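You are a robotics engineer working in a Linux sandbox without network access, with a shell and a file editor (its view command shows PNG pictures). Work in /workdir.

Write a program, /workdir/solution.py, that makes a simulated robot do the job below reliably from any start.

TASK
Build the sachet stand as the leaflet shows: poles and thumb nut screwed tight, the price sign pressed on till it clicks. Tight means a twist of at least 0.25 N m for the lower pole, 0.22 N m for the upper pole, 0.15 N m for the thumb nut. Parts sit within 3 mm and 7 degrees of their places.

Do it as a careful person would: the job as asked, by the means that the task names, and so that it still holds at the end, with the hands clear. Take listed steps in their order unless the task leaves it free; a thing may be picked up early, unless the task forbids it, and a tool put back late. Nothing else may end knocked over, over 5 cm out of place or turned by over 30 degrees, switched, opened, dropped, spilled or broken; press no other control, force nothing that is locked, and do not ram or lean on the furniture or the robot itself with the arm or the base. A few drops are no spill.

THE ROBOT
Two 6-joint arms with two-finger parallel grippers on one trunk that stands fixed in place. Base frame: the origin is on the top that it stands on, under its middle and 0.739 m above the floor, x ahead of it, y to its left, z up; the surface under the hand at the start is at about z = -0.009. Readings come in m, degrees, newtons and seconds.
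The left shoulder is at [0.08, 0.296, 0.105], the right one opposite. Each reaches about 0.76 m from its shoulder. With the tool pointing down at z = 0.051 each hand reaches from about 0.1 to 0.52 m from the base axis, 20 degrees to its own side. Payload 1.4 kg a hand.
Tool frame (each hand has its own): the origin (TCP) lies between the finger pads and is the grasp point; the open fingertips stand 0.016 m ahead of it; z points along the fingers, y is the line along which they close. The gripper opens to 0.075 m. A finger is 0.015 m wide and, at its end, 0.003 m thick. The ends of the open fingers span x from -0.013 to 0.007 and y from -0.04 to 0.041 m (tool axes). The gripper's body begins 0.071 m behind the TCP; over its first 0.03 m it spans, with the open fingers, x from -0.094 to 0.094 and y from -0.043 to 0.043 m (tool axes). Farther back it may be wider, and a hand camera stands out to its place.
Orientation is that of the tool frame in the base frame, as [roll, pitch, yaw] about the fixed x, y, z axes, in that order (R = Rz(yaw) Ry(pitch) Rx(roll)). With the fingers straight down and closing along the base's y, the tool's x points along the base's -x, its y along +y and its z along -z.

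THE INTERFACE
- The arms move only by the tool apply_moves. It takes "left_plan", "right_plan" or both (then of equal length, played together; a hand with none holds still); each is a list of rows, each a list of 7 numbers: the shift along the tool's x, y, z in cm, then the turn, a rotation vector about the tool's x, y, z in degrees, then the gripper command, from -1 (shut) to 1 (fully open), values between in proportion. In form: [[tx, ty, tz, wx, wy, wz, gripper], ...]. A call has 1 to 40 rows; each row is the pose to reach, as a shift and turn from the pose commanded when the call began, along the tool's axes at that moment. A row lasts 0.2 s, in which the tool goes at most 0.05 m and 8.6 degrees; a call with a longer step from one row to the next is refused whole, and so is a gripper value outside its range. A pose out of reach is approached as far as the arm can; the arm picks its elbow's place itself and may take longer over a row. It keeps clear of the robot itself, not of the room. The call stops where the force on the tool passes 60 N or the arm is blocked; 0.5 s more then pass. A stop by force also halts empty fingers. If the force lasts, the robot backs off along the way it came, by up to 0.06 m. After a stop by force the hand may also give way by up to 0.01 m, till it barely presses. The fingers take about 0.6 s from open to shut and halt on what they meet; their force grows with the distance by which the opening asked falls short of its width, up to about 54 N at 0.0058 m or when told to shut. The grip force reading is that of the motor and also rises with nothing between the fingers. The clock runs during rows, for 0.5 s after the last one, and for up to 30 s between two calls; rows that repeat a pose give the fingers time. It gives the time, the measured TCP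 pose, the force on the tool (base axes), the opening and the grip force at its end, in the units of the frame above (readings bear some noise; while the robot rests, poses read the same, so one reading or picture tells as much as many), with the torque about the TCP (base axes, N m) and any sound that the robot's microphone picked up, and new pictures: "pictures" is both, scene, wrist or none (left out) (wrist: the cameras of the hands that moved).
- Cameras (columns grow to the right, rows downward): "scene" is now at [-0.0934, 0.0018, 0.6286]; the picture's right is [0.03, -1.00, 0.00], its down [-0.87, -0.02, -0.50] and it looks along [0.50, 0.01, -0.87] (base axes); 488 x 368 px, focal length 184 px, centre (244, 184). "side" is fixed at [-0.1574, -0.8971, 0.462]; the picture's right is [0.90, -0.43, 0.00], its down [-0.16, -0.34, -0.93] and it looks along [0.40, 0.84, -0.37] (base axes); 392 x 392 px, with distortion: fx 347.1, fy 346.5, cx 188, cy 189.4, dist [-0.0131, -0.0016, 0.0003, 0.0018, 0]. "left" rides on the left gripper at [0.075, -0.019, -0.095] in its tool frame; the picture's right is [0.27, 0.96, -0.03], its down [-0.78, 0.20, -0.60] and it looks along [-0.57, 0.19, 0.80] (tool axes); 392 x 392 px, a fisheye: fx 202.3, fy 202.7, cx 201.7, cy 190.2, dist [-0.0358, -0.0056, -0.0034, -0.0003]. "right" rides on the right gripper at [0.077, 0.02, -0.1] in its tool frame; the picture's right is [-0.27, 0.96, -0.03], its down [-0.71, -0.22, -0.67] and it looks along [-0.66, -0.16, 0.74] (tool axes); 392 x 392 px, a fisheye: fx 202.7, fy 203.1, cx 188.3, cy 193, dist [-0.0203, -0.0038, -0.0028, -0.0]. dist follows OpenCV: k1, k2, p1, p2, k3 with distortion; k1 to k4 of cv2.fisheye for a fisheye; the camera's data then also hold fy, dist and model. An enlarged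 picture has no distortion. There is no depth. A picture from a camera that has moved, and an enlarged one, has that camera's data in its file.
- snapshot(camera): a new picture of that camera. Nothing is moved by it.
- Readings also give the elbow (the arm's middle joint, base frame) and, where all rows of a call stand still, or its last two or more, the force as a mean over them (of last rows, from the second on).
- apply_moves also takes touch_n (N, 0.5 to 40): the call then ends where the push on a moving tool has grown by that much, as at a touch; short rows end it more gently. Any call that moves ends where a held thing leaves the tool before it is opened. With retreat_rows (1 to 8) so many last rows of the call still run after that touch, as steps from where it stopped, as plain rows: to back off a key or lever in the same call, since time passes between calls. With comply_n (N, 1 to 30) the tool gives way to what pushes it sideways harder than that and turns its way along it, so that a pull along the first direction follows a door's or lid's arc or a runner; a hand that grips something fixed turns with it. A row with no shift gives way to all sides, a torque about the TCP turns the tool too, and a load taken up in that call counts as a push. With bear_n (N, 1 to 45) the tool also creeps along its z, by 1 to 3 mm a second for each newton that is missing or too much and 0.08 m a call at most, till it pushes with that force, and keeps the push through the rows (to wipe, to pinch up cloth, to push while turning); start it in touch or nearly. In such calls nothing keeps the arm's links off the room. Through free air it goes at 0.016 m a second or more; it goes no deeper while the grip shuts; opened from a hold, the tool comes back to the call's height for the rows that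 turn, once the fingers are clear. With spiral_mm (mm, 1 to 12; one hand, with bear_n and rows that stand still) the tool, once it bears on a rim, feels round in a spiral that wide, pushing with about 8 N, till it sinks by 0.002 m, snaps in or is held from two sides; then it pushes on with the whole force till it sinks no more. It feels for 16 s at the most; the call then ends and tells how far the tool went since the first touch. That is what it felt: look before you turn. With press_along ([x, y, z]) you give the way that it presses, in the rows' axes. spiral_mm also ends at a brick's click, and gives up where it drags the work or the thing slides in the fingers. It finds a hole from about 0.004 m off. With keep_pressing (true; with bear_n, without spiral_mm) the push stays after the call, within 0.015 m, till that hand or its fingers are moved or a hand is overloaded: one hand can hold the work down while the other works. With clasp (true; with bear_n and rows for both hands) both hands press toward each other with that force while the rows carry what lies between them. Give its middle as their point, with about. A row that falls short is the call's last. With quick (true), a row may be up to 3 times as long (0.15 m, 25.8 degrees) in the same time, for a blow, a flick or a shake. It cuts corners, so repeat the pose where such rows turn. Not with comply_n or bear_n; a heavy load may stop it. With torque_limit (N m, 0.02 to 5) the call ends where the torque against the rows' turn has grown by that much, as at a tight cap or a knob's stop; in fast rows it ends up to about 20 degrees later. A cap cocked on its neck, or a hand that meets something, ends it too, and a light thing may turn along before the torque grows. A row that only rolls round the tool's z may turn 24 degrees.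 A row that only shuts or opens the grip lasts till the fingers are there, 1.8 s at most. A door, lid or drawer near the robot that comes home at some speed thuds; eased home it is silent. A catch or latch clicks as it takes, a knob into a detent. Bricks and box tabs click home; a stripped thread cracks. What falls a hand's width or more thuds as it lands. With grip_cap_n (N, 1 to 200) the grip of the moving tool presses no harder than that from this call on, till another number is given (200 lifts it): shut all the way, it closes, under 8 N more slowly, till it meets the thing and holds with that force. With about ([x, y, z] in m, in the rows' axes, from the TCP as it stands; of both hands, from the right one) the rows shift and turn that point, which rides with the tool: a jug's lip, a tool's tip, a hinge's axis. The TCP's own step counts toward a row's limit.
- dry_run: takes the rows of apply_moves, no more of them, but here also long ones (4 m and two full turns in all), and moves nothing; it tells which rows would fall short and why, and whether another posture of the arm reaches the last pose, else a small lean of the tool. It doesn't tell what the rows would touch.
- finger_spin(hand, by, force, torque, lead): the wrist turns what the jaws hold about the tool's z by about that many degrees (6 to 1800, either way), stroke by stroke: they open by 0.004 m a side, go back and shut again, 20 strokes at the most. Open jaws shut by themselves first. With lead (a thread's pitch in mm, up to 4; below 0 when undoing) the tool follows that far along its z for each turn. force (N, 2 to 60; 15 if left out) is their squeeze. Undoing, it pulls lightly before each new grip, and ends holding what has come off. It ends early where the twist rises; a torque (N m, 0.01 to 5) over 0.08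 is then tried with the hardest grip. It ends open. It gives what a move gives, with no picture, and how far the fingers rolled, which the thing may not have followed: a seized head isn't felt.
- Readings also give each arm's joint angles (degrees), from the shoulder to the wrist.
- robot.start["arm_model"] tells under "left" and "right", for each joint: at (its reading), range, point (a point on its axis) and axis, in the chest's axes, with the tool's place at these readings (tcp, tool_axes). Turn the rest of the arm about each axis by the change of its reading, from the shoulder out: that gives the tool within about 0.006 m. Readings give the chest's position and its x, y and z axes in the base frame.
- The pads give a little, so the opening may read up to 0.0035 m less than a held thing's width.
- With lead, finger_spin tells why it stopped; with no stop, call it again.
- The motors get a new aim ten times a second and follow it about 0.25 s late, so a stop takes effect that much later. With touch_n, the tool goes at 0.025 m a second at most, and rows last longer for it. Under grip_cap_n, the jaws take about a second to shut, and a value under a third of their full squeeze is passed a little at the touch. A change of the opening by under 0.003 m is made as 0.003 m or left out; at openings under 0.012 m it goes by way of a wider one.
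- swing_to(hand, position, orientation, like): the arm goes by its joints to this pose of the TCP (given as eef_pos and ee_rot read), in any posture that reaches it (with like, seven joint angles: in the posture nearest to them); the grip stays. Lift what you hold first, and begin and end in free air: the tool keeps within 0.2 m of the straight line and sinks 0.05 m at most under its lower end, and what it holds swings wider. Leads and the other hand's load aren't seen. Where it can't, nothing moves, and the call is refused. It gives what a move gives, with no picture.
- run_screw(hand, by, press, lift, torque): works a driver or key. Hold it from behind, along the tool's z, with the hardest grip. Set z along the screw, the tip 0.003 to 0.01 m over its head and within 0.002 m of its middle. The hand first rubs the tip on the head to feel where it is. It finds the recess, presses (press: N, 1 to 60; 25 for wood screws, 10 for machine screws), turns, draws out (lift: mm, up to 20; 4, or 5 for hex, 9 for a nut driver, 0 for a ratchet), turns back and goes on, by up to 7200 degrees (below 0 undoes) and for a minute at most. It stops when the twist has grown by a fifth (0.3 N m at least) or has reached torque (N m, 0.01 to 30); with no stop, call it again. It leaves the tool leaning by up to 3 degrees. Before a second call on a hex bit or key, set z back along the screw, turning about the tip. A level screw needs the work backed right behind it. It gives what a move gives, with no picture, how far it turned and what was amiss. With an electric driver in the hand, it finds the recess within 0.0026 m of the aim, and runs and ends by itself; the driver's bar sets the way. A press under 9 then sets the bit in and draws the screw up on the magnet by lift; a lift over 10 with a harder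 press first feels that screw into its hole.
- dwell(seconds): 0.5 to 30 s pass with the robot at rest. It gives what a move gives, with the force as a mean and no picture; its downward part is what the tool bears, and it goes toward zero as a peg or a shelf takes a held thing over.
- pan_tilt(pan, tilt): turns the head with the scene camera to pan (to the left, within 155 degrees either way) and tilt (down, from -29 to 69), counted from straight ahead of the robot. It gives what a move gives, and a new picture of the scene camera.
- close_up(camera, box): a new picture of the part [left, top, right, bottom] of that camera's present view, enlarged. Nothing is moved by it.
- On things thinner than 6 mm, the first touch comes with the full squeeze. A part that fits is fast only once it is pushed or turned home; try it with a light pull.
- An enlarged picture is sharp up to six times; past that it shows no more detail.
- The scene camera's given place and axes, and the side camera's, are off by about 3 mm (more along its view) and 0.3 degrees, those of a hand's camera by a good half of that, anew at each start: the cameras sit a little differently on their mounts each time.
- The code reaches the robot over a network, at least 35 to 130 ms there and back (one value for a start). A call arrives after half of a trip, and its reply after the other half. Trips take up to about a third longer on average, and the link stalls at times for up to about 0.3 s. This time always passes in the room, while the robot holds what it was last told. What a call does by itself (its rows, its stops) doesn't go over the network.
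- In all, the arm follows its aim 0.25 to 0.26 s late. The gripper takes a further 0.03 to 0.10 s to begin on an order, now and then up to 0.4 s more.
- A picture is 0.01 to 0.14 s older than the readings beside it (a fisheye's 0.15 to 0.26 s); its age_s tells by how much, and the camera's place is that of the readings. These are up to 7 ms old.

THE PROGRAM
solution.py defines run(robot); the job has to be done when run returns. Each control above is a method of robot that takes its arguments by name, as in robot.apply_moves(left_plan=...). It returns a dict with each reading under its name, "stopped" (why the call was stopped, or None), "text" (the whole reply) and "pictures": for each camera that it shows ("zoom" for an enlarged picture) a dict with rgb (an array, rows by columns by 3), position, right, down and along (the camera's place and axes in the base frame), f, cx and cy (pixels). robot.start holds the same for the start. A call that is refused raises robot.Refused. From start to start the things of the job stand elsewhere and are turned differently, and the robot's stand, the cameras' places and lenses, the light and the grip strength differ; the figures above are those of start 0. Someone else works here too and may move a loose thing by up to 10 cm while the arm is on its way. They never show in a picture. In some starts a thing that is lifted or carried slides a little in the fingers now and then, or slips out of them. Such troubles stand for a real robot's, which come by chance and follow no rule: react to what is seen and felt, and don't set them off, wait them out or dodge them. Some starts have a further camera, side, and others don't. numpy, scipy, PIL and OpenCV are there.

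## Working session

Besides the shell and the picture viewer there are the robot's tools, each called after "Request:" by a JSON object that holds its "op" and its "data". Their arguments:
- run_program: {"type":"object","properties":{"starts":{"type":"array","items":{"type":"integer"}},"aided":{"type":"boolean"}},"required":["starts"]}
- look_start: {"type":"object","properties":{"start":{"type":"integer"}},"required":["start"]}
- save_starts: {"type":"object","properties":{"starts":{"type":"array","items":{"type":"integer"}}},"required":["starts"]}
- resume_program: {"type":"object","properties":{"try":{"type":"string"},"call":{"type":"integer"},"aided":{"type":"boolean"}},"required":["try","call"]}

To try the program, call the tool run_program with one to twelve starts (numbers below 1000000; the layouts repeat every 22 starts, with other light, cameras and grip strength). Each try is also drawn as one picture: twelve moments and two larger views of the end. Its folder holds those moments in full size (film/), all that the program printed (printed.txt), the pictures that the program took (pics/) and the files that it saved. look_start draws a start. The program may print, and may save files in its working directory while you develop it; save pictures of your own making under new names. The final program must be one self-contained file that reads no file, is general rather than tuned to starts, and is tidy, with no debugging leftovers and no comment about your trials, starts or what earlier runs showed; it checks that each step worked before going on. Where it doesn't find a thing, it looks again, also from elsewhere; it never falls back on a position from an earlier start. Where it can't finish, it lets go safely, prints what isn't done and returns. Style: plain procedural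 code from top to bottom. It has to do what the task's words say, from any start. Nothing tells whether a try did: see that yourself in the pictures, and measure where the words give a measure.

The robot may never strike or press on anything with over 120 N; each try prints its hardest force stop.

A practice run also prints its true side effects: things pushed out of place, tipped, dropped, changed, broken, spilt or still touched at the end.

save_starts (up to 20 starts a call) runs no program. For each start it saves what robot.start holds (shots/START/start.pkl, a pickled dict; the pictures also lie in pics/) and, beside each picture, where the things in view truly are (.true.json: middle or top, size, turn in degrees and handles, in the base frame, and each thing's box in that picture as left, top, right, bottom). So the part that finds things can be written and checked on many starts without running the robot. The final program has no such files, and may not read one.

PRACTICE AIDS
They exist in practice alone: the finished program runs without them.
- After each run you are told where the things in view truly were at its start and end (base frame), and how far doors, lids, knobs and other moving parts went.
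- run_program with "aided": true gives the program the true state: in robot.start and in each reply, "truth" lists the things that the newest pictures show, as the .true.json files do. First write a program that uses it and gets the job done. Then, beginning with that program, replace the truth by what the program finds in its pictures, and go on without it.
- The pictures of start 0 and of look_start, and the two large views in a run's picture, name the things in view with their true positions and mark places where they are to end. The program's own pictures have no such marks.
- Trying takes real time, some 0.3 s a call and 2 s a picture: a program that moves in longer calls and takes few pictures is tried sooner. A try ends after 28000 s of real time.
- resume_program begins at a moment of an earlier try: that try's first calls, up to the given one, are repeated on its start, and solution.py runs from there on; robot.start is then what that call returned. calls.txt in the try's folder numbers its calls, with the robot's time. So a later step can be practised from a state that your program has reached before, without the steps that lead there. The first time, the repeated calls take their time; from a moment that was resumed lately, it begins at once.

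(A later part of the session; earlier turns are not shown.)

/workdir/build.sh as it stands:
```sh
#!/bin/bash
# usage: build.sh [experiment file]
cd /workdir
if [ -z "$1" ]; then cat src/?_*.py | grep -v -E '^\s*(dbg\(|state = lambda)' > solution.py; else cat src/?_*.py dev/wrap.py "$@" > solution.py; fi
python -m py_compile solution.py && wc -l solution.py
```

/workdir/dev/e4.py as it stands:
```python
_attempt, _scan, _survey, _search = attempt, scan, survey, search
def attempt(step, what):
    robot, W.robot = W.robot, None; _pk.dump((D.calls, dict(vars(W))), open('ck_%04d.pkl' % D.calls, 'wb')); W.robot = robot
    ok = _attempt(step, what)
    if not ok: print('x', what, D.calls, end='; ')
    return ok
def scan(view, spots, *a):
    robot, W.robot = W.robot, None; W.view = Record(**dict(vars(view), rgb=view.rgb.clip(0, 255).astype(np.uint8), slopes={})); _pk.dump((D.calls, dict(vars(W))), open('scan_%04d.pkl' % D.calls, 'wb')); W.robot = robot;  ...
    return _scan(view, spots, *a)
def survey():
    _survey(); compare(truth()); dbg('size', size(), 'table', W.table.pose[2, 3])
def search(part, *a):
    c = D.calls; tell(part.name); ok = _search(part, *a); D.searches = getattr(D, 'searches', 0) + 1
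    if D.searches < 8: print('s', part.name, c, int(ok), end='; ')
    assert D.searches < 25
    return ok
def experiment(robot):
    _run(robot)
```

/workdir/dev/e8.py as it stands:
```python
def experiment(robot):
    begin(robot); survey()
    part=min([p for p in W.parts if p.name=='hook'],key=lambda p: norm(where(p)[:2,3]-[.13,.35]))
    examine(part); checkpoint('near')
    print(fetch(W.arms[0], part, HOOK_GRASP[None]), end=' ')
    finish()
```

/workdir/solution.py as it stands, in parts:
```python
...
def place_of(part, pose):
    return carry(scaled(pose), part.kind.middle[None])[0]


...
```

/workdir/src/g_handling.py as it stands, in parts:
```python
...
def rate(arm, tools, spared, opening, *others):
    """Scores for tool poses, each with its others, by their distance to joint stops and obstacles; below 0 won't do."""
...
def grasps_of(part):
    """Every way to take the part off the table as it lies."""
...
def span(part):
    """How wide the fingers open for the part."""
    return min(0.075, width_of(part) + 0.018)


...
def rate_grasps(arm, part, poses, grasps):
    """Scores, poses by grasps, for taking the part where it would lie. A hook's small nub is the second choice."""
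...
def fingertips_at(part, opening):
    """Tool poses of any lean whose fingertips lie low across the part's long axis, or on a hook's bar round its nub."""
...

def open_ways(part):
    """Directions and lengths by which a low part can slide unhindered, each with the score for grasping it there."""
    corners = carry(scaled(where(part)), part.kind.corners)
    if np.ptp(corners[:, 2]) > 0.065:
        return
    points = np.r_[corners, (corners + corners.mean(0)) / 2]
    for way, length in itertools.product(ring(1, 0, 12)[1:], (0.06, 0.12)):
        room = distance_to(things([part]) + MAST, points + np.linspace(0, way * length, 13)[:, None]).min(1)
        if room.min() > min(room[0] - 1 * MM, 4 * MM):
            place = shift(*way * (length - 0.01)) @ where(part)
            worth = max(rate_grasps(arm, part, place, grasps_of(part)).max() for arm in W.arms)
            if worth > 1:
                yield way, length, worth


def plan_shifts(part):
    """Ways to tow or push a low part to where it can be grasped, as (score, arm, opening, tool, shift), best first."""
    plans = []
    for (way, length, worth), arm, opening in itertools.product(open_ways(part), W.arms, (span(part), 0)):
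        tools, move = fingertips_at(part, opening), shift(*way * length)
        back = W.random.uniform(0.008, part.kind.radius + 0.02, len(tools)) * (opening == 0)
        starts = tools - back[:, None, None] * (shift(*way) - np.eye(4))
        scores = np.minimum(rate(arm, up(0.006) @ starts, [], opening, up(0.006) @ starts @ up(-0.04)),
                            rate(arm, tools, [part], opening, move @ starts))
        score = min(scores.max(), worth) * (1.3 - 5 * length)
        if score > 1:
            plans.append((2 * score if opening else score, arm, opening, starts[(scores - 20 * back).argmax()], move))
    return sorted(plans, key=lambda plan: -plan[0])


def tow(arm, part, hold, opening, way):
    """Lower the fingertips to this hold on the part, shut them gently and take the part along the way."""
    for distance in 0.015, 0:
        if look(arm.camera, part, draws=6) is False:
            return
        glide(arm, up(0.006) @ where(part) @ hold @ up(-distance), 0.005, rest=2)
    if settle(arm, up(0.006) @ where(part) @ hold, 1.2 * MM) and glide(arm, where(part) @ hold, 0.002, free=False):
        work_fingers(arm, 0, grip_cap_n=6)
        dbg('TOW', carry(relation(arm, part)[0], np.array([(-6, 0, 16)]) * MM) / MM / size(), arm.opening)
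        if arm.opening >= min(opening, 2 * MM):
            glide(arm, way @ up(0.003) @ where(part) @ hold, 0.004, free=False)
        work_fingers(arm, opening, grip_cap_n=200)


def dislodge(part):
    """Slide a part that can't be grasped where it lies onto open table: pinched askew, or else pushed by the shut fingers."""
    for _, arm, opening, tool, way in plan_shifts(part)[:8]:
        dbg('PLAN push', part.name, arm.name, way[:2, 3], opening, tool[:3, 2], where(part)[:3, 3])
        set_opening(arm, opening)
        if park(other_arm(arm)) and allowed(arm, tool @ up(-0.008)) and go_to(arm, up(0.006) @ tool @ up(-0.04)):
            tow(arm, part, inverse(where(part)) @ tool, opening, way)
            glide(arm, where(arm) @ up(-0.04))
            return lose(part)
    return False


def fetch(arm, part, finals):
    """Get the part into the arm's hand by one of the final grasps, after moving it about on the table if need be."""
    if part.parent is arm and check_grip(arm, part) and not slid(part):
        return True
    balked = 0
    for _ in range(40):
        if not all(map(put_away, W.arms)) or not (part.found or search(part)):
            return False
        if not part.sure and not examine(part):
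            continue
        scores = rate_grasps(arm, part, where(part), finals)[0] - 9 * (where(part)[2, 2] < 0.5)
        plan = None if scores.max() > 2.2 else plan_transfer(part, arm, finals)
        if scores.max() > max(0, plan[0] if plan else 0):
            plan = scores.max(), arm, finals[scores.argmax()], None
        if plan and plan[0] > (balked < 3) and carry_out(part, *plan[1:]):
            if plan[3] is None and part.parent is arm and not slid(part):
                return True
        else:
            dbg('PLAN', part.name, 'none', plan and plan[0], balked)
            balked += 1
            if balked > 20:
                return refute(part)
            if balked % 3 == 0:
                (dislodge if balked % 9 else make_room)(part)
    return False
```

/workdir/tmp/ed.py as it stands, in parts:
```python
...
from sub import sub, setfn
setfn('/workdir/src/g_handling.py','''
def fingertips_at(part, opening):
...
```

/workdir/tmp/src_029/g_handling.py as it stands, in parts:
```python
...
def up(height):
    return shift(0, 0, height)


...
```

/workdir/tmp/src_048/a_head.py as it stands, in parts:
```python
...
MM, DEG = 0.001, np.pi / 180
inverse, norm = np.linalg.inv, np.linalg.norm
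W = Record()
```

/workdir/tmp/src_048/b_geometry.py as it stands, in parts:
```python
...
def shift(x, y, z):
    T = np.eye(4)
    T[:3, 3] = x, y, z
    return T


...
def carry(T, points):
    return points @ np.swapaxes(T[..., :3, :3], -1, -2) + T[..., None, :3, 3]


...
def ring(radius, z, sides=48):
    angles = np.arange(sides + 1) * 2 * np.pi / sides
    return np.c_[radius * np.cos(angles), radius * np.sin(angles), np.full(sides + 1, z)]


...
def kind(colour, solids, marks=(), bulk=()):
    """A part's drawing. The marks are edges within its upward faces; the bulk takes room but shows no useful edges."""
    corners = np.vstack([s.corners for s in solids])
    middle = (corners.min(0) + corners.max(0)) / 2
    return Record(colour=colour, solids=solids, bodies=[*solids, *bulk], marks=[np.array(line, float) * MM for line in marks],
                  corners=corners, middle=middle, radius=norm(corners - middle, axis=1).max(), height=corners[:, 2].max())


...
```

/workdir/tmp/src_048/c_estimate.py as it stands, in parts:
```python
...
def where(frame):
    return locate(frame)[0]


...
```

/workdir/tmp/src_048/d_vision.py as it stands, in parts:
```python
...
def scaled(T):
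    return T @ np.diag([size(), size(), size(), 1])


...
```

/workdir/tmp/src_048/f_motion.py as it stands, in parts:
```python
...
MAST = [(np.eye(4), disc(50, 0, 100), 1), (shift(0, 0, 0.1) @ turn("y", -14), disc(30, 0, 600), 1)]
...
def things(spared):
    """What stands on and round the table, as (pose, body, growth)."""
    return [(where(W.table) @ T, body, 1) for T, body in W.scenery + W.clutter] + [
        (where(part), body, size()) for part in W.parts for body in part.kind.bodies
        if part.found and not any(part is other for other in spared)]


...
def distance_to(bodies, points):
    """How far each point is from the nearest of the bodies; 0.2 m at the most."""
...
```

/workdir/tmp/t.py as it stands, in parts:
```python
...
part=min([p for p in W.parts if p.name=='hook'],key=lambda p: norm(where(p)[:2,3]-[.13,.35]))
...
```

```bash
cd /workdir && cat src/f_motion.py
```

```text
# ---------------------------------------------------------------- moving

def beads(link, start, end, radius, count):
    return [(link, *point, radius) for point in np.linspace(start, end, count)]


def finger_beads():
    """Spheres (x, y, z, radius) that cover one finger, row by row from its tip."""
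    rows = [(13, -3, 2, 3), (8, -8, 3, 3), (2, -13, 4, 3.2), (-6, -19, 4, 4),
            (-16, -26, 4, 5.5), (-28, -35, 4, 7.5), (-44, -50, 4, 10), (-60, -72, 5, 11)]
    return np.array([(x, radius * 0.7 - 0.6, z, radius) for z, back, count, radius in rows
                     for x in np.linspace(7 - radius, back, count)]) * MM


FINGER_BEADS = finger_beads()
ARM_BEADS = np.array(
    beads(1, (0, 0, 70), (0, 0, 264), 55, 5) + beads(2, (30, 0, 45), (245, 0, 60), 52, 6)
    + beads(3, (0, 0, -40), (0, 0, -74), 44, 2) + beads(3, (35, 0, -70), (60, 0, -70), 40, 2)
    + beads(5, (-44, 0, -170), (-44, 0, -105), 35, 4) + beads(5, (0, 0, -125), (60, 0, -118), 16, 4)
    + beads(5, (88, -18, -110), (88, 18, -110), 23, 2) + beads(5, (-88, -33, -68), (-88, 33, -68), 12, 4)
    + [bead for x in (-81, -56, -30, -4) for bead in beads(5, (x, -31, -83), (x, 31, -83), 16, 4)])
OPEN_HAND = [(5, body) for body in hand_solids(75, 3)]
MAST = [(np.eye(4), disc(50, 0, 100), 1), (shift(0, 0, 0.1) @ turn("y", -14), disc(30, 0, 600), 1)]

# The robot keeps these beads of the left arm (mirrored for the right one) out of its trunk and the arm's first two links.
OWN_BEADS = np.array(
    [(2, 120, 0, 60, 30), (2, 173, 0, 57, 28), (2, 234, 0, 20, 37), (2, 283, 0, 30, 44),
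     (3, -12, 0, -78, 30), (3, 77, 0, -25, 35), (5, 83, -19, -113, 26), (5, 103, -15, -93, 7)]
    + [(5, x, side * y, z, radius) for side in (-1, 1) for x, y, z, radius in
       [(0, 56, -61, 19), (5, 45, -27, 16), (2, 41, 12, 16), (-36, 37, -29, 25), (-80, 50, -62, 26), (-50, 20, -66, 50)]])
TRUNK = [(shift(0.007, 0, 0), disc(32, 0, 70), 1), (MAST[1][0] @ shift(-0.007, 0, 0), disc(10, 0, 600), 1),
         *[(shift(0.061, y, 0), block((-29, 29), (-102, 102), (0, 51)), 1) for y in (-0.3, 0.3)]]
FIRST_LINKS = [[(np.eye(4), block((-34, 34), (-24, 24), (65, 147)), 1), (shift(0.018, 0, 0), disc(39, 90, 120), 1)],
               [(np.eye(4), block((-32, 32), (-12, 12), (-20, 300)), 1)]]


def parking(arm):
    """Joint angles that fold the arm out of the other's way."""
    return np.array([-12.0, -25, 85, 80, 0, 0])


def lookout(arm, choice):
    """Joint angles that leave the head a good view of the table; the two choices hide different spots."""
    return np.array([[-15.0 if arm.side > 0 else 0.0, 0, 60, 80, 0, 0], [12.0 * arm.side, -30, 85, 80, 0, 0]][choice])


def things(spared):
    """What stands on and round the table, as (pose, body, growth)."""
    return [(where(W.table) @ T, body, 1) for T, body in W.scenery + W.clutter] + [
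        (where(part), body, size()) for part in W.parts for body in part.kind.bodies
        if part.found and not any(part is other for other in spared)]


def obstacles(arm, spared, parked=False):
    """Everything that this arm must not touch; the other arm is taken where it is, or else as parked."""
    bodies = things([*spared] + [part for part in W.parts if part.parent is arm])
    other = other_arm(arm)
    links = link_poses(other.base.pose, parking(other) if parked else true_joints(other, other.q))
    return bodies + [(links[k], body, 1) for k, body in ARM_SOLIDS + OPEN_HAND]


def distance_to(bodies, points):
    """How far each point is from the nearest of the bodies; 0.2 m at the most."""
    flat = points.reshape(-1, 3).T.astype(np.float32, order="C")
    nearest, low, high = np.full(flat.shape[1], 0.2, np.float32), flat.min(1), flat.max(1)
    for T, body, growth in bodies:
        middle = T[:3, 3] + T[:3, :3] @ body.middle * growth
        if norm(middle - middle.clip(low, high)) < norm(body.half) + 0.12:
            x, y, z = np.abs(np.float32(T[:3, :3].T) @ (flat - np.float32(middle)[:, None]))
            if body.turned:
                x, y = np.sqrt(x * x + y * y), 0
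            x, y, z = (value - float(half * growth) for value, half in zip((x, y, z), body.half))
            outside = np.sqrt(np.maximum(x, 0) ** 2 + np.maximum(y, 0) ** 2 + np.maximum(z, 0) ** 2)
            nearest = np.minimum(nearest, outside + np.minimum(np.maximum(np.maximum(x, y), z), 0))
    return nearest.reshape(points.shape[:-1])


def own_room(arm, links, load):
    """For each set of link poses, how far the arm and the beads of its load are from where the robot would meet itself."""
    groups = [(k, OWN_BEADS[OWN_BEADS[:, 0] == k, 1:] * [1, arm.side, 1, 1] * MM) for k in (2, 3, 5)]
    groups += [(5, group + [0, 0, 0, 0.012]) for group in load]
    points = np.concatenate([carry(links[k], group[:, :3]) for k, group in groups], axis=1)
    room, wrist = distance_to(TRUNK, points), len(groups[0][1])
    for link, bodies in zip(links, FIRST_LINKS):
        room[:, wrist:] = np.minimum(room[:, wrist:], distance_to(bodies, carry(inverse(link), points[:, wrist:])))
    ahead_of_shoulder = (inverse(links[0]) @ links[4])[:, 0, 3] - 0.04
    return np.minimum((room - np.concatenate([group[:, 3] for _, group in groups])).min(1), ahead_of_shoulder)


def clearance(arm, q, bodies, opening=None, loaded=True):
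    """For each set of true joint angles, the least distance to the bodies, to the table and to the robot itself."""
    q = np.atleast_2d(q)
    links = link_poses(arm.base.pose, q)
    finger = FINGER_BEADS + [0, (arm.opening if opening is None else opening) / 2, 0, 0]
    load = [carry(scaled(part.pose), part.kind.corners[::max(3, len(part.kind.corners) // 24) | 1]) @ np.eye(3, 4)
            for part in W.parts if part.parent is arm and loaded]
    groups = [(k, ARM_BEADS[ARM_BEADS[:, 0] == k, 1:] * MM) for k in (1, 2, 3, 5)]
    groups.append((5, np.vstack([finger, finger * [1, -1, 1, 1], *load])))
    points = np.concatenate([carry(links[k], group[:, :3]) for k, group in groups], axis=1)
    radii = np.concatenate([group[:, 3] for _, group in groups])
    own = np.minimum(own_room(arm, links, load) + 5 * MM, own_room(arm, link_poses(arm.nominal, q - W.x[arm.offset]), []))
    return [(distance_to(bodies, points) - radii).min(1), (points[..., 2] - W.table.pose[2, 3] - radii).min(1), own]


def order(control, **arguments):
    """Run one of the robot's controls and take in its readings."""
    W.reply = getattr(W.robot, control)(**arguments)
    for sound in re.findall(r"\b(click|snap|pop)\b", W.reply["text"].partition("heard")[2].partition("\n")[0]):
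        W.clicked = sound != "pop"
    for arm in W.arms:
        note_joints(arm, joints_for(arm.nominal, read_pose(W.reply, arm.name)))
        arm.opening = W.reply[arm.name + "_grip_width"]
    return W.reply


def relax(arm):
    """Command the pose that the tool has got to, so that it presses on nothing and the command is known."""
    pose = read_pose(W.reply, arm.name)
    with contextlib.suppress(W.robot.Refused):
        order("swing_to", hand=arm.name, position=W.reply[arm.name + "_eef_pos"], orientation=W.reply[arm.name + "_ee_rot"])
    arm.aim = pose


def send(arm, aims, **options):
    """Command the tool through these poses, one a row where a row can go so far. False if the robot stopped on the way."""
    aims = list(aims)
    while aims:
        rows, row = [], np.zeros(6)
        while aims and len(rows) < 40 and norm(row[3:]) < 140 * DEG:
            step = gap(np.eye(4), inverse(arm.aim) @ aims[0]) - row
            excess = max(1, norm(step[:3]) / 0.045, norm(step[3:]) / (8 * DEG))
            row, aims = row + step / excess, aims if excess > 1 else aims[1:]
            rows.append([*(row[:3] * 100).tolist(), *(row[3:] / DEG).tolist(), arm.grip])
        reply = order("apply_moves", **{arm.name + "_plan": rows}, **options)
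        arm.aim, arm.gripped = arm.aim @ nudged(np.eye(4), row), arm.grip
        if reply["stopped"] or "out of reach" in reply["text"]:
            short = norm((read_pose(reply, arm.name) - arm.aim)[:3, 3]) > 0.02
            relax(arm)
            if reply["stopped"] or short:
                return False
    return True


def between(arm, start, end, stride, angle):
    """Joint angles from start (left out) to end, such that the tool goes so far (m, degrees) at most from one to the next."""
    tools = link_poses(arm.nominal, np.linspace(start, end, 13))[5]
    steps = np.array([gap(A, B) for A, B in zip(tools, tools[1:])])
    count = 12 * max(norm(steps[:, :3], axis=1).max() / stride, norm(steps[:, 3:], axis=1).max() / (angle * DEG))
    return np.linspace(start, end, int(max(count, np.abs(end - start).max() / (1.5 * angle))) + 2)[1:]


def friction(arm, q):
    """By how many degrees each joint trails its aim at q, going backward and going forward."""
    reach = 0.79 * np.sin(q[1] * DEG) + 0.5 * np.sin((q[1] + q[2] - 14) * DEG)
    hand = 0.13 * np.sin((180 - q[1] - q[2] - q[3]) * DEG)
    band = [0.3, 0.3 + 0.9 * abs(reach + hand), 0.95, 0.5 + 5.5 * abs(hand), 0.62 + 0.7 * abs(np.sin(q[4] * DEG)), 0.52]
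    return np.outer([-1, 1], band) - [0, 0.05, 0.15, 0, 0, 0] + arm.drag


def follow(arm, path, rest=1, free=True, **options):
    """Lead the motors along a path of joint angles, aiming as far ahead of it as their friction holds them back."""
    start = last = arm.q
    lead, sense, aims = joints_for(arm.nominal, arm.aim) - start, np.zeros(6), []
    for q in path:
        going, (back, forth) = np.abs(q - last) > 0.08, friction(arm, q)
        sense, last = np.where(going, np.sign(q - last), sense), np.where(going, q, last)
        lead = np.where(going, np.where(sense > 0, forth, back), lead)
        aims.append(np.clip(q + lead, *JOINT_RANGE))
    if not send(arm, link_poses(arm.nominal, np.array(aims + aims[-1:] * rest))[5], **options):
        return False
    short = np.clip(path[-1] - arm.q, -0.4, 0.4)
    if free and rest and not options and norm(W.reply[arm.name + "_contact_force"]) < 6:
        arm.drag = np.clip(arm.drag + np.array([sense < 0, sense > 0]) * short * 0.5, -0.7, 0.7)
    return True


def raised(arm, q, rise, back=0):
    """Joint angles that lift the tool from q and draw it back along its fingers."""
    return joints_for(arm.nominal, shift(0, 0, rise) @ link_poses(arm.nominal, q)[5] @ shift(0, 0, -back))


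def detours(arm, ways):
    """Ideas for leading one of these ways on by a stop: first straight up or back from their start, then at random."""
    start = ways[0][0]
    for way in (0.04, 0), (0, 0.06), (0.1, 0), (0.05, 0.09), (0.2, 0):
        yield ways[0], raised(arm, start, *way)
    while True:
        way = ways[W.random.integers(len(ways))]
        yield way, way[-1] - [0, 22, 0, 0, 0, 0]
        yield way, way[-1] * [1, 0, 0, 0, 0, 1] + W.random.uniform([0, -35, 55, 30, 0, 0], [0, 10, 110, 85, 0, 0])
        yield way, way[-1] + W.random.normal(0, [8, 8, 10, 15, 15, 25]) * W.random.uniform(0.3, 2)


def route(arm, goal):
    """Stops for the true joint angles on a way to the goal that keeps clear of everything, or None."""
    ends, bodies = np.array([true_joints(arm, arm.q), goal]), obstacles(arm, ())
    tight, places = np.array(clearance(arm, ends, bodies)) - 1.5 * MM, link_poses(arm.nominal, ends)[5][:, :3, 3]

    def clear(start, end):
        path = between(arm, start, end, 0.02, 8)
        away = norm(link_poses(arm.nominal, path)[5][:, None, :3, 3] - places, axis=2)
        wanted = (np.minimum(tight[:, None], 12 * MM) + 0.15 * np.maximum(away - 0.04, 0)).min(2)
        wanted[2] = min(tight[2].min(), 15 * MM)
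        return (clearance(arm, path, bodies) >= np.minimum(wanted, 22 * MM)).all()

    trees = [[[q]] for q in ends]
    ideas, stops = [detours(arm, tree) for tree in trees], list(ends) if clear(*ends) else None
    for side in [0, 1] * 300:
        if stops:
            break
        way, q = next(ideas[side])
        q = np.clip(q, *(JOINT_RANGE + [[3], [-3]] + W.x[arm.offset]))
        if not np.isnan(q).any() and clear(way[-1], q):
            trees[side].append(way + [q])
            nearest = sorted(trees[1 - side], key=lambda other: norm((other[-1] - q)[:5]))[:4]
            stops = next(((way + [q] + other[::-1])[::1 - 2 * side] for other in nearest if clear(q, other[-1])), None)
    for k in range(len(stops or ()) - 2, 0, -1):
        if clear(stops[k - 1], stops[k + 1]):
            del stops[k]
    return stops and stops[1:]


def travel(arm, goal, rest=3):
    """Bring the arm through free air to these true joint angles."""
    stops = route(arm, goal)
    if stops is None:
        return False
    stops = [read_joints(arm, stop) for stop in stops]
    whole = follow(arm, np.vstack([between(arm, a, b, 0.032, 5) for a, b in zip([arm.q] + stops, stops)]), rest)
    short = np.abs(arm.q - stops[-1]).max()
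    dbg('MISS', short.round(1), rest)
    if whole and short > 1.5:
        relax(arm)
    return whole and (short < 3 or norm(W.reply[arm.name + "_contact_force"]) < 6 and short < 6)


def park(arm):
    return np.abs(true_joints(arm, arm.q) - parking(arm)).max() < 3 or travel(arm, parking(arm), 0)


def allowed(arm, tool):
    """Whether the robot lets the tool go to a true pose near its own body; a pose that it refuses is barred from then on."""
    q = joints_for(arm.base.pose, tool)
    if min(clearance(arm, q, obstacles(arm, W.parts))[::2]) > 0.04:
        return True
    folded = read_joints(arm, q) + [-arm.side, -1, 2, 2, 0, 0]
    steps = [gap(np.eye(4), inverse(arm.aim) @ T) for T in link_poses(arm.nominal, np.linspace(arm.q, folded, 7))[5]]
    rows = [[*(step[:3] * 100).tolist(), *(step[3:] / DEG).tolist(), arm.grip] for step in steps[1:]]
    try:
        answer = W.robot.dry_run(**{arm.name + "_plan": rows})["text"]
    except W.robot.Refused:
        return True
    if "last pose" in answer and "body" in answer:
        arm.barred.append(q)
        return False
    return True


def viewpoints(arm, places, worth, height):
    """Free postures with the tool above a height, best first, and which of the places the hand's camera faces from each."""
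    q = W.random.uniform([-110, -20, 60, 20, -45, -110], [60, 40, 125, 85, 45, 110], (5000, 6)) * [arm.side, 1, 1, 1, 1, 1]
    tools = link_poses(arm.base.pose, q)[5]
    eyes = tools @ arm.camera.pose
    seen = carry(inverse(eyes), places)
    distance = norm(seen, axis=2)
    good = (seen[..., 2] > 0.7 * distance) & (seen[..., 1] < -0.05 * distance) & (distance < 0.42)
    keep = np.argsort(-worth(good, eyes) * (tools[:, 2, 3] > height), kind="stable")[:300]
    keep = keep[np.min(clearance(arm, q[keep], obstacles(arm, ())), axis=0) > 0.055]
    return q[keep], good[keep]


def calibrate(arm, views):
    """Look at the coloured parts from very different postures, which shows the errors of the arm and of its camera."""
    parts = [part for part in W.parts if part.found and part.kind.colour in PAINTS]
    places, done = np.array([where(part)[:3, 3] for part in parts]).reshape(-1, 3), [true_joints(arm, arm.q)]
    q, good = viewpoints(arm, places, lambda good, _: np.minimum(good.sum(1), 4), 0.1)
    worth = np.minimum(good.sum(1), 4)
    for _ in range(min(3 * views, len(q))):
        best = np.argmax(worth * np.min([norm((q - other) * [1, 2, 1, 1, 1.5, 0.6], axis=1) for other in done], axis=0))
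        worth[best] = 0
        if len(done) <= views and travel(arm, q[best]):
            done.append(q[best])
            distance = norm(places - where(arm.camera)[:3, 3], axis=1)
            for k in sorted(np.flatnonzero(good[best]), key=lambda k: (parts[k].name == "hook", distance[k]))[:4]:
                look(arm.camera, parts[k], draws=8 * (len(done) < 4))
```

```bash
cd /workdir && ./dv 053_start41 134 190 'PLAN|TOW' 200 | grep -v none; grep -n "base" src/c_estimate.py | head -20; grep -n "def ring" -A6 src/*.py; cat tmp/t.py | head -40
```

```text
[134] PLAN push hook left [.03 -.05] .025291074505204836 [-.24 -.1 -.96] [.14 .37 -.01]
[135] PLAN push hook left [0. .12] 0 [-.54 -.2 -.82] [.14 .37 -.01]
[136] PLAN push hook left [.1 .06] 0 [-.32 -.41 -.85] [.14 .37 -.01]
[137] PLAN push hook left [.12 -0.] 0 [-.1 -.52 -.85] [.14 .37 -.01]
[145] TOW [[23.99 -15.86 8.55]] .0
[161] PLAN hook left -.81 False
21:    """A frame with an uncertain pose in its parent, which is another frame, an arm's tool or None (the base)."""
65:    """A frame's pose in the base frame, and its twist about the base's origin per unit of the state."""
70:        base, J = locate(frame.base)
71:        links = link_poses(base, frame.q + E @ W.x)
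175:        arm.base = add_frame(None, arm.nominal, spread((9, 7, 5), 0.5))
src/b_geometry.py:64:def ring(radius, z, sides=48):
src/b_geometry.py-65-    angles = np.arange(sides + 1) * 2 * np.pi / sides
src/b_geometry.py-66-    return np.c_[radius * np.cos(angles), radius * np.sin(angles), np.full(sides + 1, z)]
src/b_geometry.py-67-
src/b_geometry.py-68-
src/b_geometry.py-69-def lathe(*profile, sides=48):
src/b_geometry.py-70-    return solid(np.vstack([ring(radius, z, sides)[1:] for radius, z in profile]), turned=True)
import sys, time
sys.path.insert(0,'/workdir')
from solution import *
restore(None,'/workdir/runs/050_start239/ck_near.pkl')
part=min([p for p in W.parts if p.name=='hook'],key=lambda p: norm(where(p)[:2,3]-[.13,.35]))
t=time.time()
for s,arm,op,tool,way in plan_shifts(part)[:16]:
    q=joints_for(arm.base.pose,tool)
    print(round(s,1),arm.name,round(op,3),way[:3,3],((inverse(where(part))@tool)[:3,3]/MM).round(),q.round(0),tool[:3,2],tool[:3,1],np.array(clearance(arm,q,obstacles(arm,[part],True),op,False)).ravel()/MM)
print(time.time()-t)
```

```bash
cd /workdir && python3 - <<'EOF'
p='src/g_handling.py'
s=open(p).read()
old=s[s.index('def open_ways(part):'):s.index('def plan_shifts(part):')]
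new='''def open_ways(part):
    """Ways for a low part to slide unhindered, away from an arm's base if it is near one, with the scores for grasping it there."""
    corners = carry(scaled(where(part)), part.kind.corners)
    if np.ptp(corners[:, 2]) > 0.065:
        return
    points = np.r_[corners, (corners + corners.mean(0)) / 2]
    outward = min((corners.mean(0)[:2] - arm.nominal[:2, 3] for arm in W.arms), key=norm)
    for way, length in itertools.product(ring(1, 0, 12)[1:], (0.06, 0.12)):
        room = distance_to(things([part]) + MAST, points + np.linspace(0, way * length, 13)[:, None]).min(1)
        if room.min() > min(room[0] - 1 * MM, 4 * MM) and (norm(outward) > 0.2 or way[:2] @ outward > 0.4 * norm(outward)):
            place = shift(*way * (length - 0.01)) @ where(part)
            worth = max(rate_grasps(arm, part, place, grasps_of(part)).max() for arm in W.arms)
            if worth > 1:
                yield way, length, worth


'''
s=s.replace(old,new).replace('plan_shifts(part)[:8]','plan_shifts(part)[:12]').replace('if balked > 20:','if balked > 26:').replace('for _ in range(40):\n        if not all(map(put_away','for _ in range(46):\n        if not all(map(put_away')
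open(p,'w').write(s)
EOF
grep -n "nominal =" src/*.py; grep -n "nominal=" src/*.py; ./build.sh dev/e4.py dev/e8.py && python3 tmp/t.py
```

```text
src/c_estimate.py:168:        arm = Record(name=name, side=side, nominal=shift(0.06, 0.3 * side, 0), aim=read_pose(robot.start, name),
2466 solution.py
5.7 left 0.025 [ 0.06 -0.    0.  ] [65.  5. 32.] [  5.  10. 138.  71.   5.  18.] [-0.63  0.02 -0.78] [-0.27  0.93  0.25] [17.59 13.23  8.56]
5.3 left 0.025 [0.05 0.03 0.  ] [66.  3. 32.] [  6.  -8. 144.  68.   6.  23.] [-0.4   0.06 -0.91] [-0.4   0.88  0.24] [19.5  13.07  6.56]
4.4 left 0.025 [0.03 0.05 0.  ] [66.  5. 32.] [  3.   9. 139.  70.   6.  19.] [-0.61  0.07 -0.79] [-0.25  0.93  0.27] [16.31 12.9  10.09]
4.1 left 0.025 [0.1  0.06 0.  ] [66.  5. 32.] [  2.   9. 139.  70.   6.  17.] [-0.6   0.07 -0.8 ] [-0.21  0.95  0.24] [14.77 13.29  9.45]
4.0 left 0.025 [0.06 0.1  0.  ] [66.  4. 32.] [  5.   4. 140.  69.   5.  19.] [-0.55  0.05 -0.83] [-0.3   0.92  0.25] [20.42 13.06  8.55]
4.0 left 0.025 [ 0.12 -0.    0.  ] [65.  4. 32.] [  7.   1. 141.  69.   4.  18.] [-0.51  0.01 -0.86] [-0.34  0.92  0.21] [20.06 13.59  7.81]
3.7 left 0.025 [0.   0.12 0.  ] [65.  4. 32.] [  6.   3. 141.  69.   6.  21.] [-0.54  0.04 -0.84] [-0.35  0.9   0.26] [19.82 12.86  6.59]
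1.5 left 0 [0.   0.12 0.  ] [82.  7. 18.] [  9.   7. 142.  68. -17. -46.] [-0.52 -0.39 -0.76] [ 0.35  0.72 -0.6 ] [8.75 3.86 4.69]
1.3 left 0 [ 0.12 -0.    0.  ] [ 21. -21.  19.] [ 51.   5. 141.  69. -10. -50.] [-0.21 -0.56 -0.8 ] [-0.14  0.83 -0.54] [6.98 3.92 0.8 ]
8.938847541809082
```

Request:
{"op": "run_program", "data": {"starts": [239,19,85], "aided": true}}

```text
start 239: the program ran to its end; ended at 300 s after 189 calls; force stops 0; side effects: none; picture: runs/054_start239/film.png
truly, at the start (base frame, m): stand foot middle [0.36, 0.056, 0.012], turned -115.0 degrees; collar middle [0.087, -0.09, -0.002], turned 2.0 degrees; slotted hub middle [0.136, 0.066, 0.002], turned 100.0 degrees; hook arm middle [0.173, 0.187, 0.004], turned 15.0 degrees; hook arm middle [0.384, 0.461, 0.004], turned 111.0 degrees; hook arm middle [0.238, 0.269, 0.004], turned -14.0 degrees; hook arm middle [0.333, -0.197, 0.004], turned 100.0 degrees; hook arm middle [0.49, 0.262, 0.004], turned 92.0 degrees; hub cover middle [0.214, -0.21, -0.005], turned -16.0 degrees; lower pole middle [0.45, 0.297, 0.003], turned 99.0 degrees; upper pole middle [0.396, -0.094, 0.053], turned -63.0 degrees; thumb nut middle [0.447, 0.136, -0.003], turned -111.0 degrees; price sign middle [0.402, 0.288, 0.007], turned 102.0 degrees; rosette middle [0.361, -0.294, -0.001], turned -99.0 degrees; rosette middle [0.423, -0.253, -0.001], turned -91.0 degrees; plug-in bulb middle [0.286, -0.279, 0.0], turned -70.0 degrees
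truly, at the end (base frame, m): stand foot middle [0.36, 0.056, 0.012], turned -115.0 degrees; collar middle [0.087, -0.09, -0.002], turned 2.0 degrees; slotted hub middle [0.136, 0.066, 0.002], turned 100.0 degrees; hook arm middle [0.173, 0.187, 0.004], turned 15.0 degrees; hook arm middle [0.183, -0.103, 0.004], turned 103.0 degrees; hook arm middle [0.384, 0.461, 0.004], turned 111.0 degrees; hook arm middle [0.238, 0.269, 0.004], turned -14.0 degrees; hook arm middle [0.333, -0.197, 0.004], turned 100.0 degrees; hook arm middle [0.49, 0.262, 0.004], turned 92.0 degrees; hub cover middle [0.214, -0.21, -0.005], turned -16.0 degrees; lower pole middle [0.45, 0.297, 0.003], turned 99.0 degrees; upper pole middle [0.396, -0.094, 0.053], turned -63.0 degrees; thumb nut middle [0.447, 0.136, -0.003], turned -111.0 degrees; price sign middle [0.402, 0.288, 0.007], turned 102.0 degrees; plug-in bulb middle [0.288, -0.341, 0.0], turned -148.0 degrees; plug-in bulb middle [0.24, -0.298, 0.0], turned -78.0 degrees
s hook 58 1; near 93; s hook 106 1; s hook 152 1; True calls 189 real s 302

start 19: the program ran to its end; ended at 355 s after 224 calls; force stops 0; side effects: none; picture: runs/054_start19/film.png
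truly, at the start (base frame, m): stand foot middle [0.36, 0.056, 0.012], turned -115.0 degrees; collar middle [0.087, -0.09, -0.002], turned 2.0 degrees; slotted hub middle [0.136, 0.066, 0.002], turned 100.0 degrees; hook arm middle [0.173, 0.187, 0.004], turned 15.0 degrees; hook arm middle [0.141, 0.341, 0.004], turned -95.0 degrees; hook arm middle [0.384, 0.461, 0.004], turned 111.0 degrees; hook arm middle [0.238, 0.269, 0.004], turned -14.0 degrees; hook arm middle [0.333, -0.197, 0.004], turned 100.0 degrees; hook arm middle [0.49, 0.262, 0.004], turned 92.0 degrees; hub cover middle [0.214, -0.21, -0.005], turned -16.0 degrees; lower pole middle [0.45, 0.297, 0.003], turned 99.0 degrees; upper pole middle [0.396, -0.094, 0.053], turned -63.0 degrees; thumb nut middle [0.447, 0.136, -0.003], turned -111.0 degrees; price sign middle [0.402, 0.288, 0.007], turned 102.0 degrees; rosette middle [0.361, -0.294, -0.001], turned -99.0 degrees; rosette middle [0.423, -0.253, -0.001], turned -91.0 degrees
truly, at the end (base frame, m): stand foot middle [0.36, 0.056, 0.012], turned -115.0 degrees; collar middle [0.087, -0.09, -0.002], turned 2.0 degrees; slotted hub middle [0.136, 0.066, 0.002], turned 100.0 degrees; hook arm middle [0.173, 0.187, 0.004], turned 15.0 degrees; hook arm middle [0.119, 0.37, 0.004], turned -95.0 degrees; hook arm middle [0.384, 0.461, 0.004], turned 111.0 degrees; hook arm middle [0.278, 0.163, 0.004], turned 2.0 degrees; hook arm middle [0.333, -0.197, 0.004], turned 100.0 degrees; hook arm middle [0.49, 0.262, 0.004], turned 92.0 degrees; hub cover middle [0.214, -0.21, -0.005], turned -16.0 degrees; lower pole middle [0.45, 0.297, 0.003], turned 99.0 degrees; upper pole middle [0.396, -0.094, 0.053], turned -63.0 degrees; thumb nut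 middle [0.447, 0.136, -0.003], turned -111.0 degrees; price sign middle [0.402, 0.288, 0.007], turned 102.0 degrees; plug-in bulb middle [0.288, -0.341, 0.0], turned -148.0 degrees; plug-in bulb middle [0.24, -0.298, 0.0], turned -78.0 degrees
s hook 58 1; near 93; s hook 113 1; s hook 187 1; False calls 223 real s 386

start 85: the program ran to its end; ended at 244 s after 175 calls; force stops 0; side effects: none; picture: runs/054_start85/film.png
truly, at the start (base frame, m): stand foot middle [0.36, 0.056, 0.012], turned -115.0 degrees; collar middle [0.087, -0.09, -0.002], turned 2.0 degrees; slotted hub middle [0.136, 0.066, 0.002], turned 100.0 degrees; hook arm middle [0.173, 0.187, 0.004], turned 15.0 degrees; hook arm middle [0.141, 0.341, 0.004], turned -95.0 degrees; hook arm middle [0.384, 0.461, 0.004], turned 111.0 degrees; hook arm middle [0.238, 0.269, 0.004], turned -14.0 degrees; hook arm middle [0.333, -0.197, 0.004], turned 100.0 degrees; hook arm middle [0.49, 0.262, 0.004], turned 92.0 degrees; hub cover middle [0.214, -0.21, -0.005], turned -16.0 degrees; lower pole middle [0.45, 0.297, 0.003], turned 99.0 degrees; upper pole middle [0.396, -0.094, 0.053], turned -63.0 degrees; thumb nut middle [0.447, 0.136, -0.003], turned -111.0 degrees; price sign middle [0.402, 0.288, 0.007], turned 102.0 degrees; rosette middle [0.361, -0.294, -0.001], turned -99.0 degrees; rosette middle [0.423, -0.253, -0.001], turned -91.0 degrees
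truly, at the end (base frame, m): stand foot middle [0.36, 0.056, 0.012], turned -115.0 degrees; collar middle [0.087, -0.09, -0.002], turned 2.0 degrees; slotted hub middle [0.136, 0.066, 0.002], turned 100.0 degrees; hook arm middle [0.173, 0.187, 0.004], turned 15.0 degrees; hook arm middle [0.254, -0.081, 0.004], turned 115.0 degrees; hook arm middle [0.384, 0.461, 0.004], turned 111.0 degrees; hook arm middle [0.238, 0.269, 0.004], turned -14.0 degrees; hook arm middle [0.333, -0.197, 0.004], turned 100.0 degrees; hook arm middle [0.49, 0.262, 0.004], turned 92.0 degrees; hub cover middle [0.214, -0.21, -0.005], turned -16.0 degrees; lower pole middle [0.45, 0.297, 0.003], turned 99.0 degrees; upper pole middle [0.396, -0.094, 0.053], turned -63.0 degrees; thumb nut middle [0.447, 0.136, -0.003], turned -111.0 degrees; price sign middle [0.402, 0.288, 0.007], turned 102.0 degrees; plug-in bulb middle [0.288, -0.341, 0.0], turned -148.0 degrees; plug-in bulb middle [0.24, -0.298, 0.0], turned -78.0 degrees
s hook 55 1; near 90; s hook 102 1; True calls 175 real s 260
```

```bash
cd /workdir; ./dv 054_start19 90 225 'PLAN|TOW|TRUTH hook arm .\.1[0-6]' 200 | grep -v none | cut -c1-150; ./dv 054_start19 100 114 'mv|fit left' 200
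```

```text
[93] PLAN push hook left [.05 .03] .025281337836898884 [-.6 0. -.8] [.14 .38 -0.]
[96] PLAN push hook left [.06 -0.] .025281337836898884 [-.4 .06 -.91] [.14 .38 -0.]
[97] PLAN push hook left [.03 .05] .025281337836898884 [-.51 -.15 -.85] [.14 .38 -0.]
[98] PLAN push hook left [.06 .1] .025281337836898884 [-.64 .01 -.77] [.14 .38 -0.]
[99] PLAN push hook left [.12 -0.] .025281337836898884 [-.47 .11 -.87] [.14 .38 -0.]
[100] PLAN push hook left [0. .12] .025281337836898884 [-.5 .14 -.86] [.14 .38 -0.]
[101] PLAN push hook left [.1 .06] .025281337836898884 [-.42 -.03 -.91] [.14 .38 -0.]
[102] PLAN push hook left [0. .12] 0 [-.56 -.02 -.83] [.14 .38 -0.]
[110] TOW [[77.97 4.41 4.38]] .0
[146] PLAN push hook left [0. .12] 0 [-.36 -.53 -.77] [.13 .39 -0.]
[148] PLAN push hook left [.12 -0.] 0 [.2 -.51 -.84] [.13 .39 -0.]
[149] PLAN hook left -.97 [.24 .17 -0. 1.]
[172] PLAN push hook left [.05 .03] 0 [.03 -.53 -.85] [.13 .39 -0.]
[173] PLAN push hook left [0. .12] 0 [-.57 -.01 -.82] [.13 .39 -0.]
[174] PLAN push hook left [0. .12] 0 [-.5 -.38 -.78] [.13 .39 -0.]
[184] TOW [[88.36 8.49 4.06]] .0
[105] fit left hook sup .74 sh .87 sur 3 mm [-1.2 .7 -1.6] deg [0. .3 -0.]
[107] fit left hook sup .75 sh .71 sur 1 mm [.1 .3 .3] deg [-.4 .2 -.2]
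```

```bash
cd /workdir && python3 - <<'EOF'
p='src/g_handling.py'
s=open(p).read()
old=s[s.index('def open_ways(part):'):s.index('def tow(arm')]
new='''def open_ways(part):
    """Directions and lengths by which a low part can slide unhindered, each with the score for grasping it there."""
    corners = carry(scaled(where(part)), part.kind.corners)
    if np.ptp(corners[:, 2]) > 0.065:
        return
    points = np.r_[corners, (corners + corners.mean(0)) / 2]
    for way, length in itertools.product(ring(1, 0, 12)[1:], (0.06, 0.12)):
        room = distance_to(things([part]) + MAST, points + np.linspace(0, way * length, 13)[:, None]).min(1)
        if room.min() > min(room[0] - 1 * MM, 4 * MM):
            place = shift(*way * (length - 0.01)) @ where(part)
            worth = max(rate_grasps(arm, part, place, grasps_of(part)).max() for arm in W.arms)
            if worth > 1:
                yield way, length, worth


def plan_shifts(part):
    """Ways to tow a low part, or push it away from the arms' bases, as (score, arm, opening, tool, shift), best first."""
    plans, outward = [], min((place_of(part, where(part))[:2] - arm.nominal[:2, 3] for arm in W.arms), key=norm)
    for (way, length, worth), arm, opening in itertools.product(open_ways(part), W.arms, (span(part), 0)):
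        if not opening and norm(outward) < 0.13 and way[:2] @ outward < 0.7 * norm(outward):
            continue
        tools, move = fingertips_at(part, opening), shift(*way * length)
        back = W.random.uniform(0.008, part.kind.radius + 0.02, len(tools)) * (opening == 0)
        starts = tools - back[:, None, None] * (shift(*way) - np.eye(4))
        scores = np.minimum(rate(arm, up(0.006) @ starts, [], opening, up(0.006) @ starts @ up(-0.04)),
                            rate(arm, tools, [part], opening, move @ starts))
        score = min(scores.max(initial=-1), worth) * (1.3 - 5 * length)
        if score > 1:
            plans.append((2 * score if opening else score, arm, opening, starts[(scores - 20 * back).argmax()], move))
    return sorted(plans, key=lambda plan: -plan[0])


'''
open(p,'w').write(s.replace(old,new))
EOF
grep -n "def place_of" -A4 src/*.py; ./build.sh dev/e4.py && python3 tmp/t.py | cut -c1-60; nproc; printf 'def run(robot):\n    pass\n' > solution.py
```

```text
src/g_find.py:142:def place_of(part, pose):
src/g_find.py-143-    return carry(scaled(pose), part.kind.middle[None])[0]
src/g_find.py-144-
src/g_find.py-145-
src/g_find.py-146-def is_open(view, part, places):
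2461 solution.py
5.7 left 0.025 [ 0.06 -0.    0.  ] [65.  4. 32.] [  5.   4. 
5.3 left 0.025 [0.05 0.03 0.  ] [66.  3. 32.] [  6.  -8. 144
4.4 left 0.025 [0.03 0.05 0.  ] [66.  5. 32.] [  3.   9. 139
4.1 left 0.025 [0.1  0.06 0.  ] [66.  5. 32.] [  2.   9. 139
4.0 left 0.025 [0.06 0.1  0.  ] [66.  4. 32.] [  5.   4. 140
3.9 left 0.025 [ 0.12 -0.    0.  ] [66.  3. 32.] [  4.  -7. 
3.7 left 0.025 [0.   0.12 0.  ] [65.  4. 32.] [  6.   3. 141
2.1 left 0.025 [ 0.03 -0.05  0.  ] [66.  3. 32.] [  8.  -8. 
9.687152624130249
2
```

Request:
{"op": "run_program", "data": {"starts": [0], "aided": true}}

```text
start 0: the program ran to its end; ended at 0 s after 0 calls; force stops 0; side effects: none; picture: runs/055_start0/film.png
truly, at the start (base frame, m): stand foot middle [0.367, -0.145, 0.012], turned 101.0 degrees; collar middle [0.339, 0.037, -0.002], turned -59.0 degrees; slotted hub middle [0.352, 0.192, 0.002], turned -12.0 degrees; hook arm middle [0.099, 0.002, 0.004], turned 108.0 degrees; hook arm middle [0.166, -0.24, 0.004], turned -36.0 degrees; hook arm middle [0.249, -0.004, 0.004], turned -110.0 degrees; hook arm middle [0.221, 0.103, 0.004], turned -138.0 degrees; hook arm middle [0.139, -0.024, 0.004], turned -87.0 degrees; hook arm middle [0.466, 0.037, 0.004], turned -115.0 degrees; hub cover middle [0.413, -0.403, -0.005], turned 106.0 degrees; lower pole middle [0.209, -0.133, 0.004], turned -123.0 degrees; upper pole middle [0.492, -0.244, 0.054], turned -118.0 degrees; thumb nut middle [0.262, -0.29, -0.003], turned 159.0 degrees; price sign middle [0.176, -0.353, 0.008], turned 105.0 degrees; rosette middle [0.347, -0.512, 0.0], turned -44.0 degrees; rosette middle [0.428, -0.551, 0.0], turned -125.0 degrees
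truly, at the end (base frame, m): stand foot middle [0.367, -0.145, 0.012], turned 101.0 degrees; collar middle [0.339, 0.037, -0.002], turned -59.0 degrees; slotted hub middle [0.352, 0.192, 0.002], turned -12.0 degrees; hook arm middle [0.099, 0.002, 0.004], turned 108.0 degrees; hook arm middle [0.166, -0.24, 0.004], turned -36.0 degrees; hook arm middle [0.249, -0.004, 0.004], turned -110.0 degrees; hook arm middle [0.221, 0.103, 0.004], turned -138.0 degrees; hook arm middle [0.139, -0.024, 0.004], turned -87.0 degrees; hook arm middle [0.466, 0.037, 0.004], turned -115.0 degrees; hub cover middle [0.413, -0.403, -0.005], turned 106.0 degrees; lower pole middle [0.209, -0.133, 0.004], turned -123.0 degrees; upper pole middle [0.492, -0.244, 0.054], turned -118.0 degrees; thumb nut middle [0.262, -0.29, -0.003], turned 159.0 degrees; price sign middle [0.176, -0.353, 0.008], turned 105.0 degrees; rosette middle [0.347, -0.512, 0.0], turned -44.0 degrees; rosette middle [0.428, -0.551, 0.0], turned -125.0 degrees
```

```bash
cd /workdir && ./build.sh && python3 dev/lint.py solution.py | grep -v -E "unused local|UNDEFINED None"
```

```text
2340 solution.py
shadows plan_shifts outward
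unused ['run']
lines 2341 {120: 79, 130: 0, 140: 0, 150: 0}
```

```bash
cd /workdir && python3 - <<'EOF'
p='src/g_handling.py'
s=open(p).read()
a,b=s.index('def plan_shifts(part):'),s.index('def tow(arm')
s=s[:a]+s[a:b].replace('outward','from_base')+s[b:]
open(p,'w').write(s)
EOF
./build.sh && python3 dev/lint.py solution.py | grep -v -E "unused local|UNDEFINED None"; rm -rf tmp/src_056; cp -r src tmp/src_056; cp solution.py tmp/solution_056_final.py; df -h /workdir | tail -1
```

```text
2340 solution.py
unused ['run']
lines 2341 {120: 79, 130: 0, 140: 0, 150: 0}
/dev/vda        252G  6.3G   75G   8% /
```

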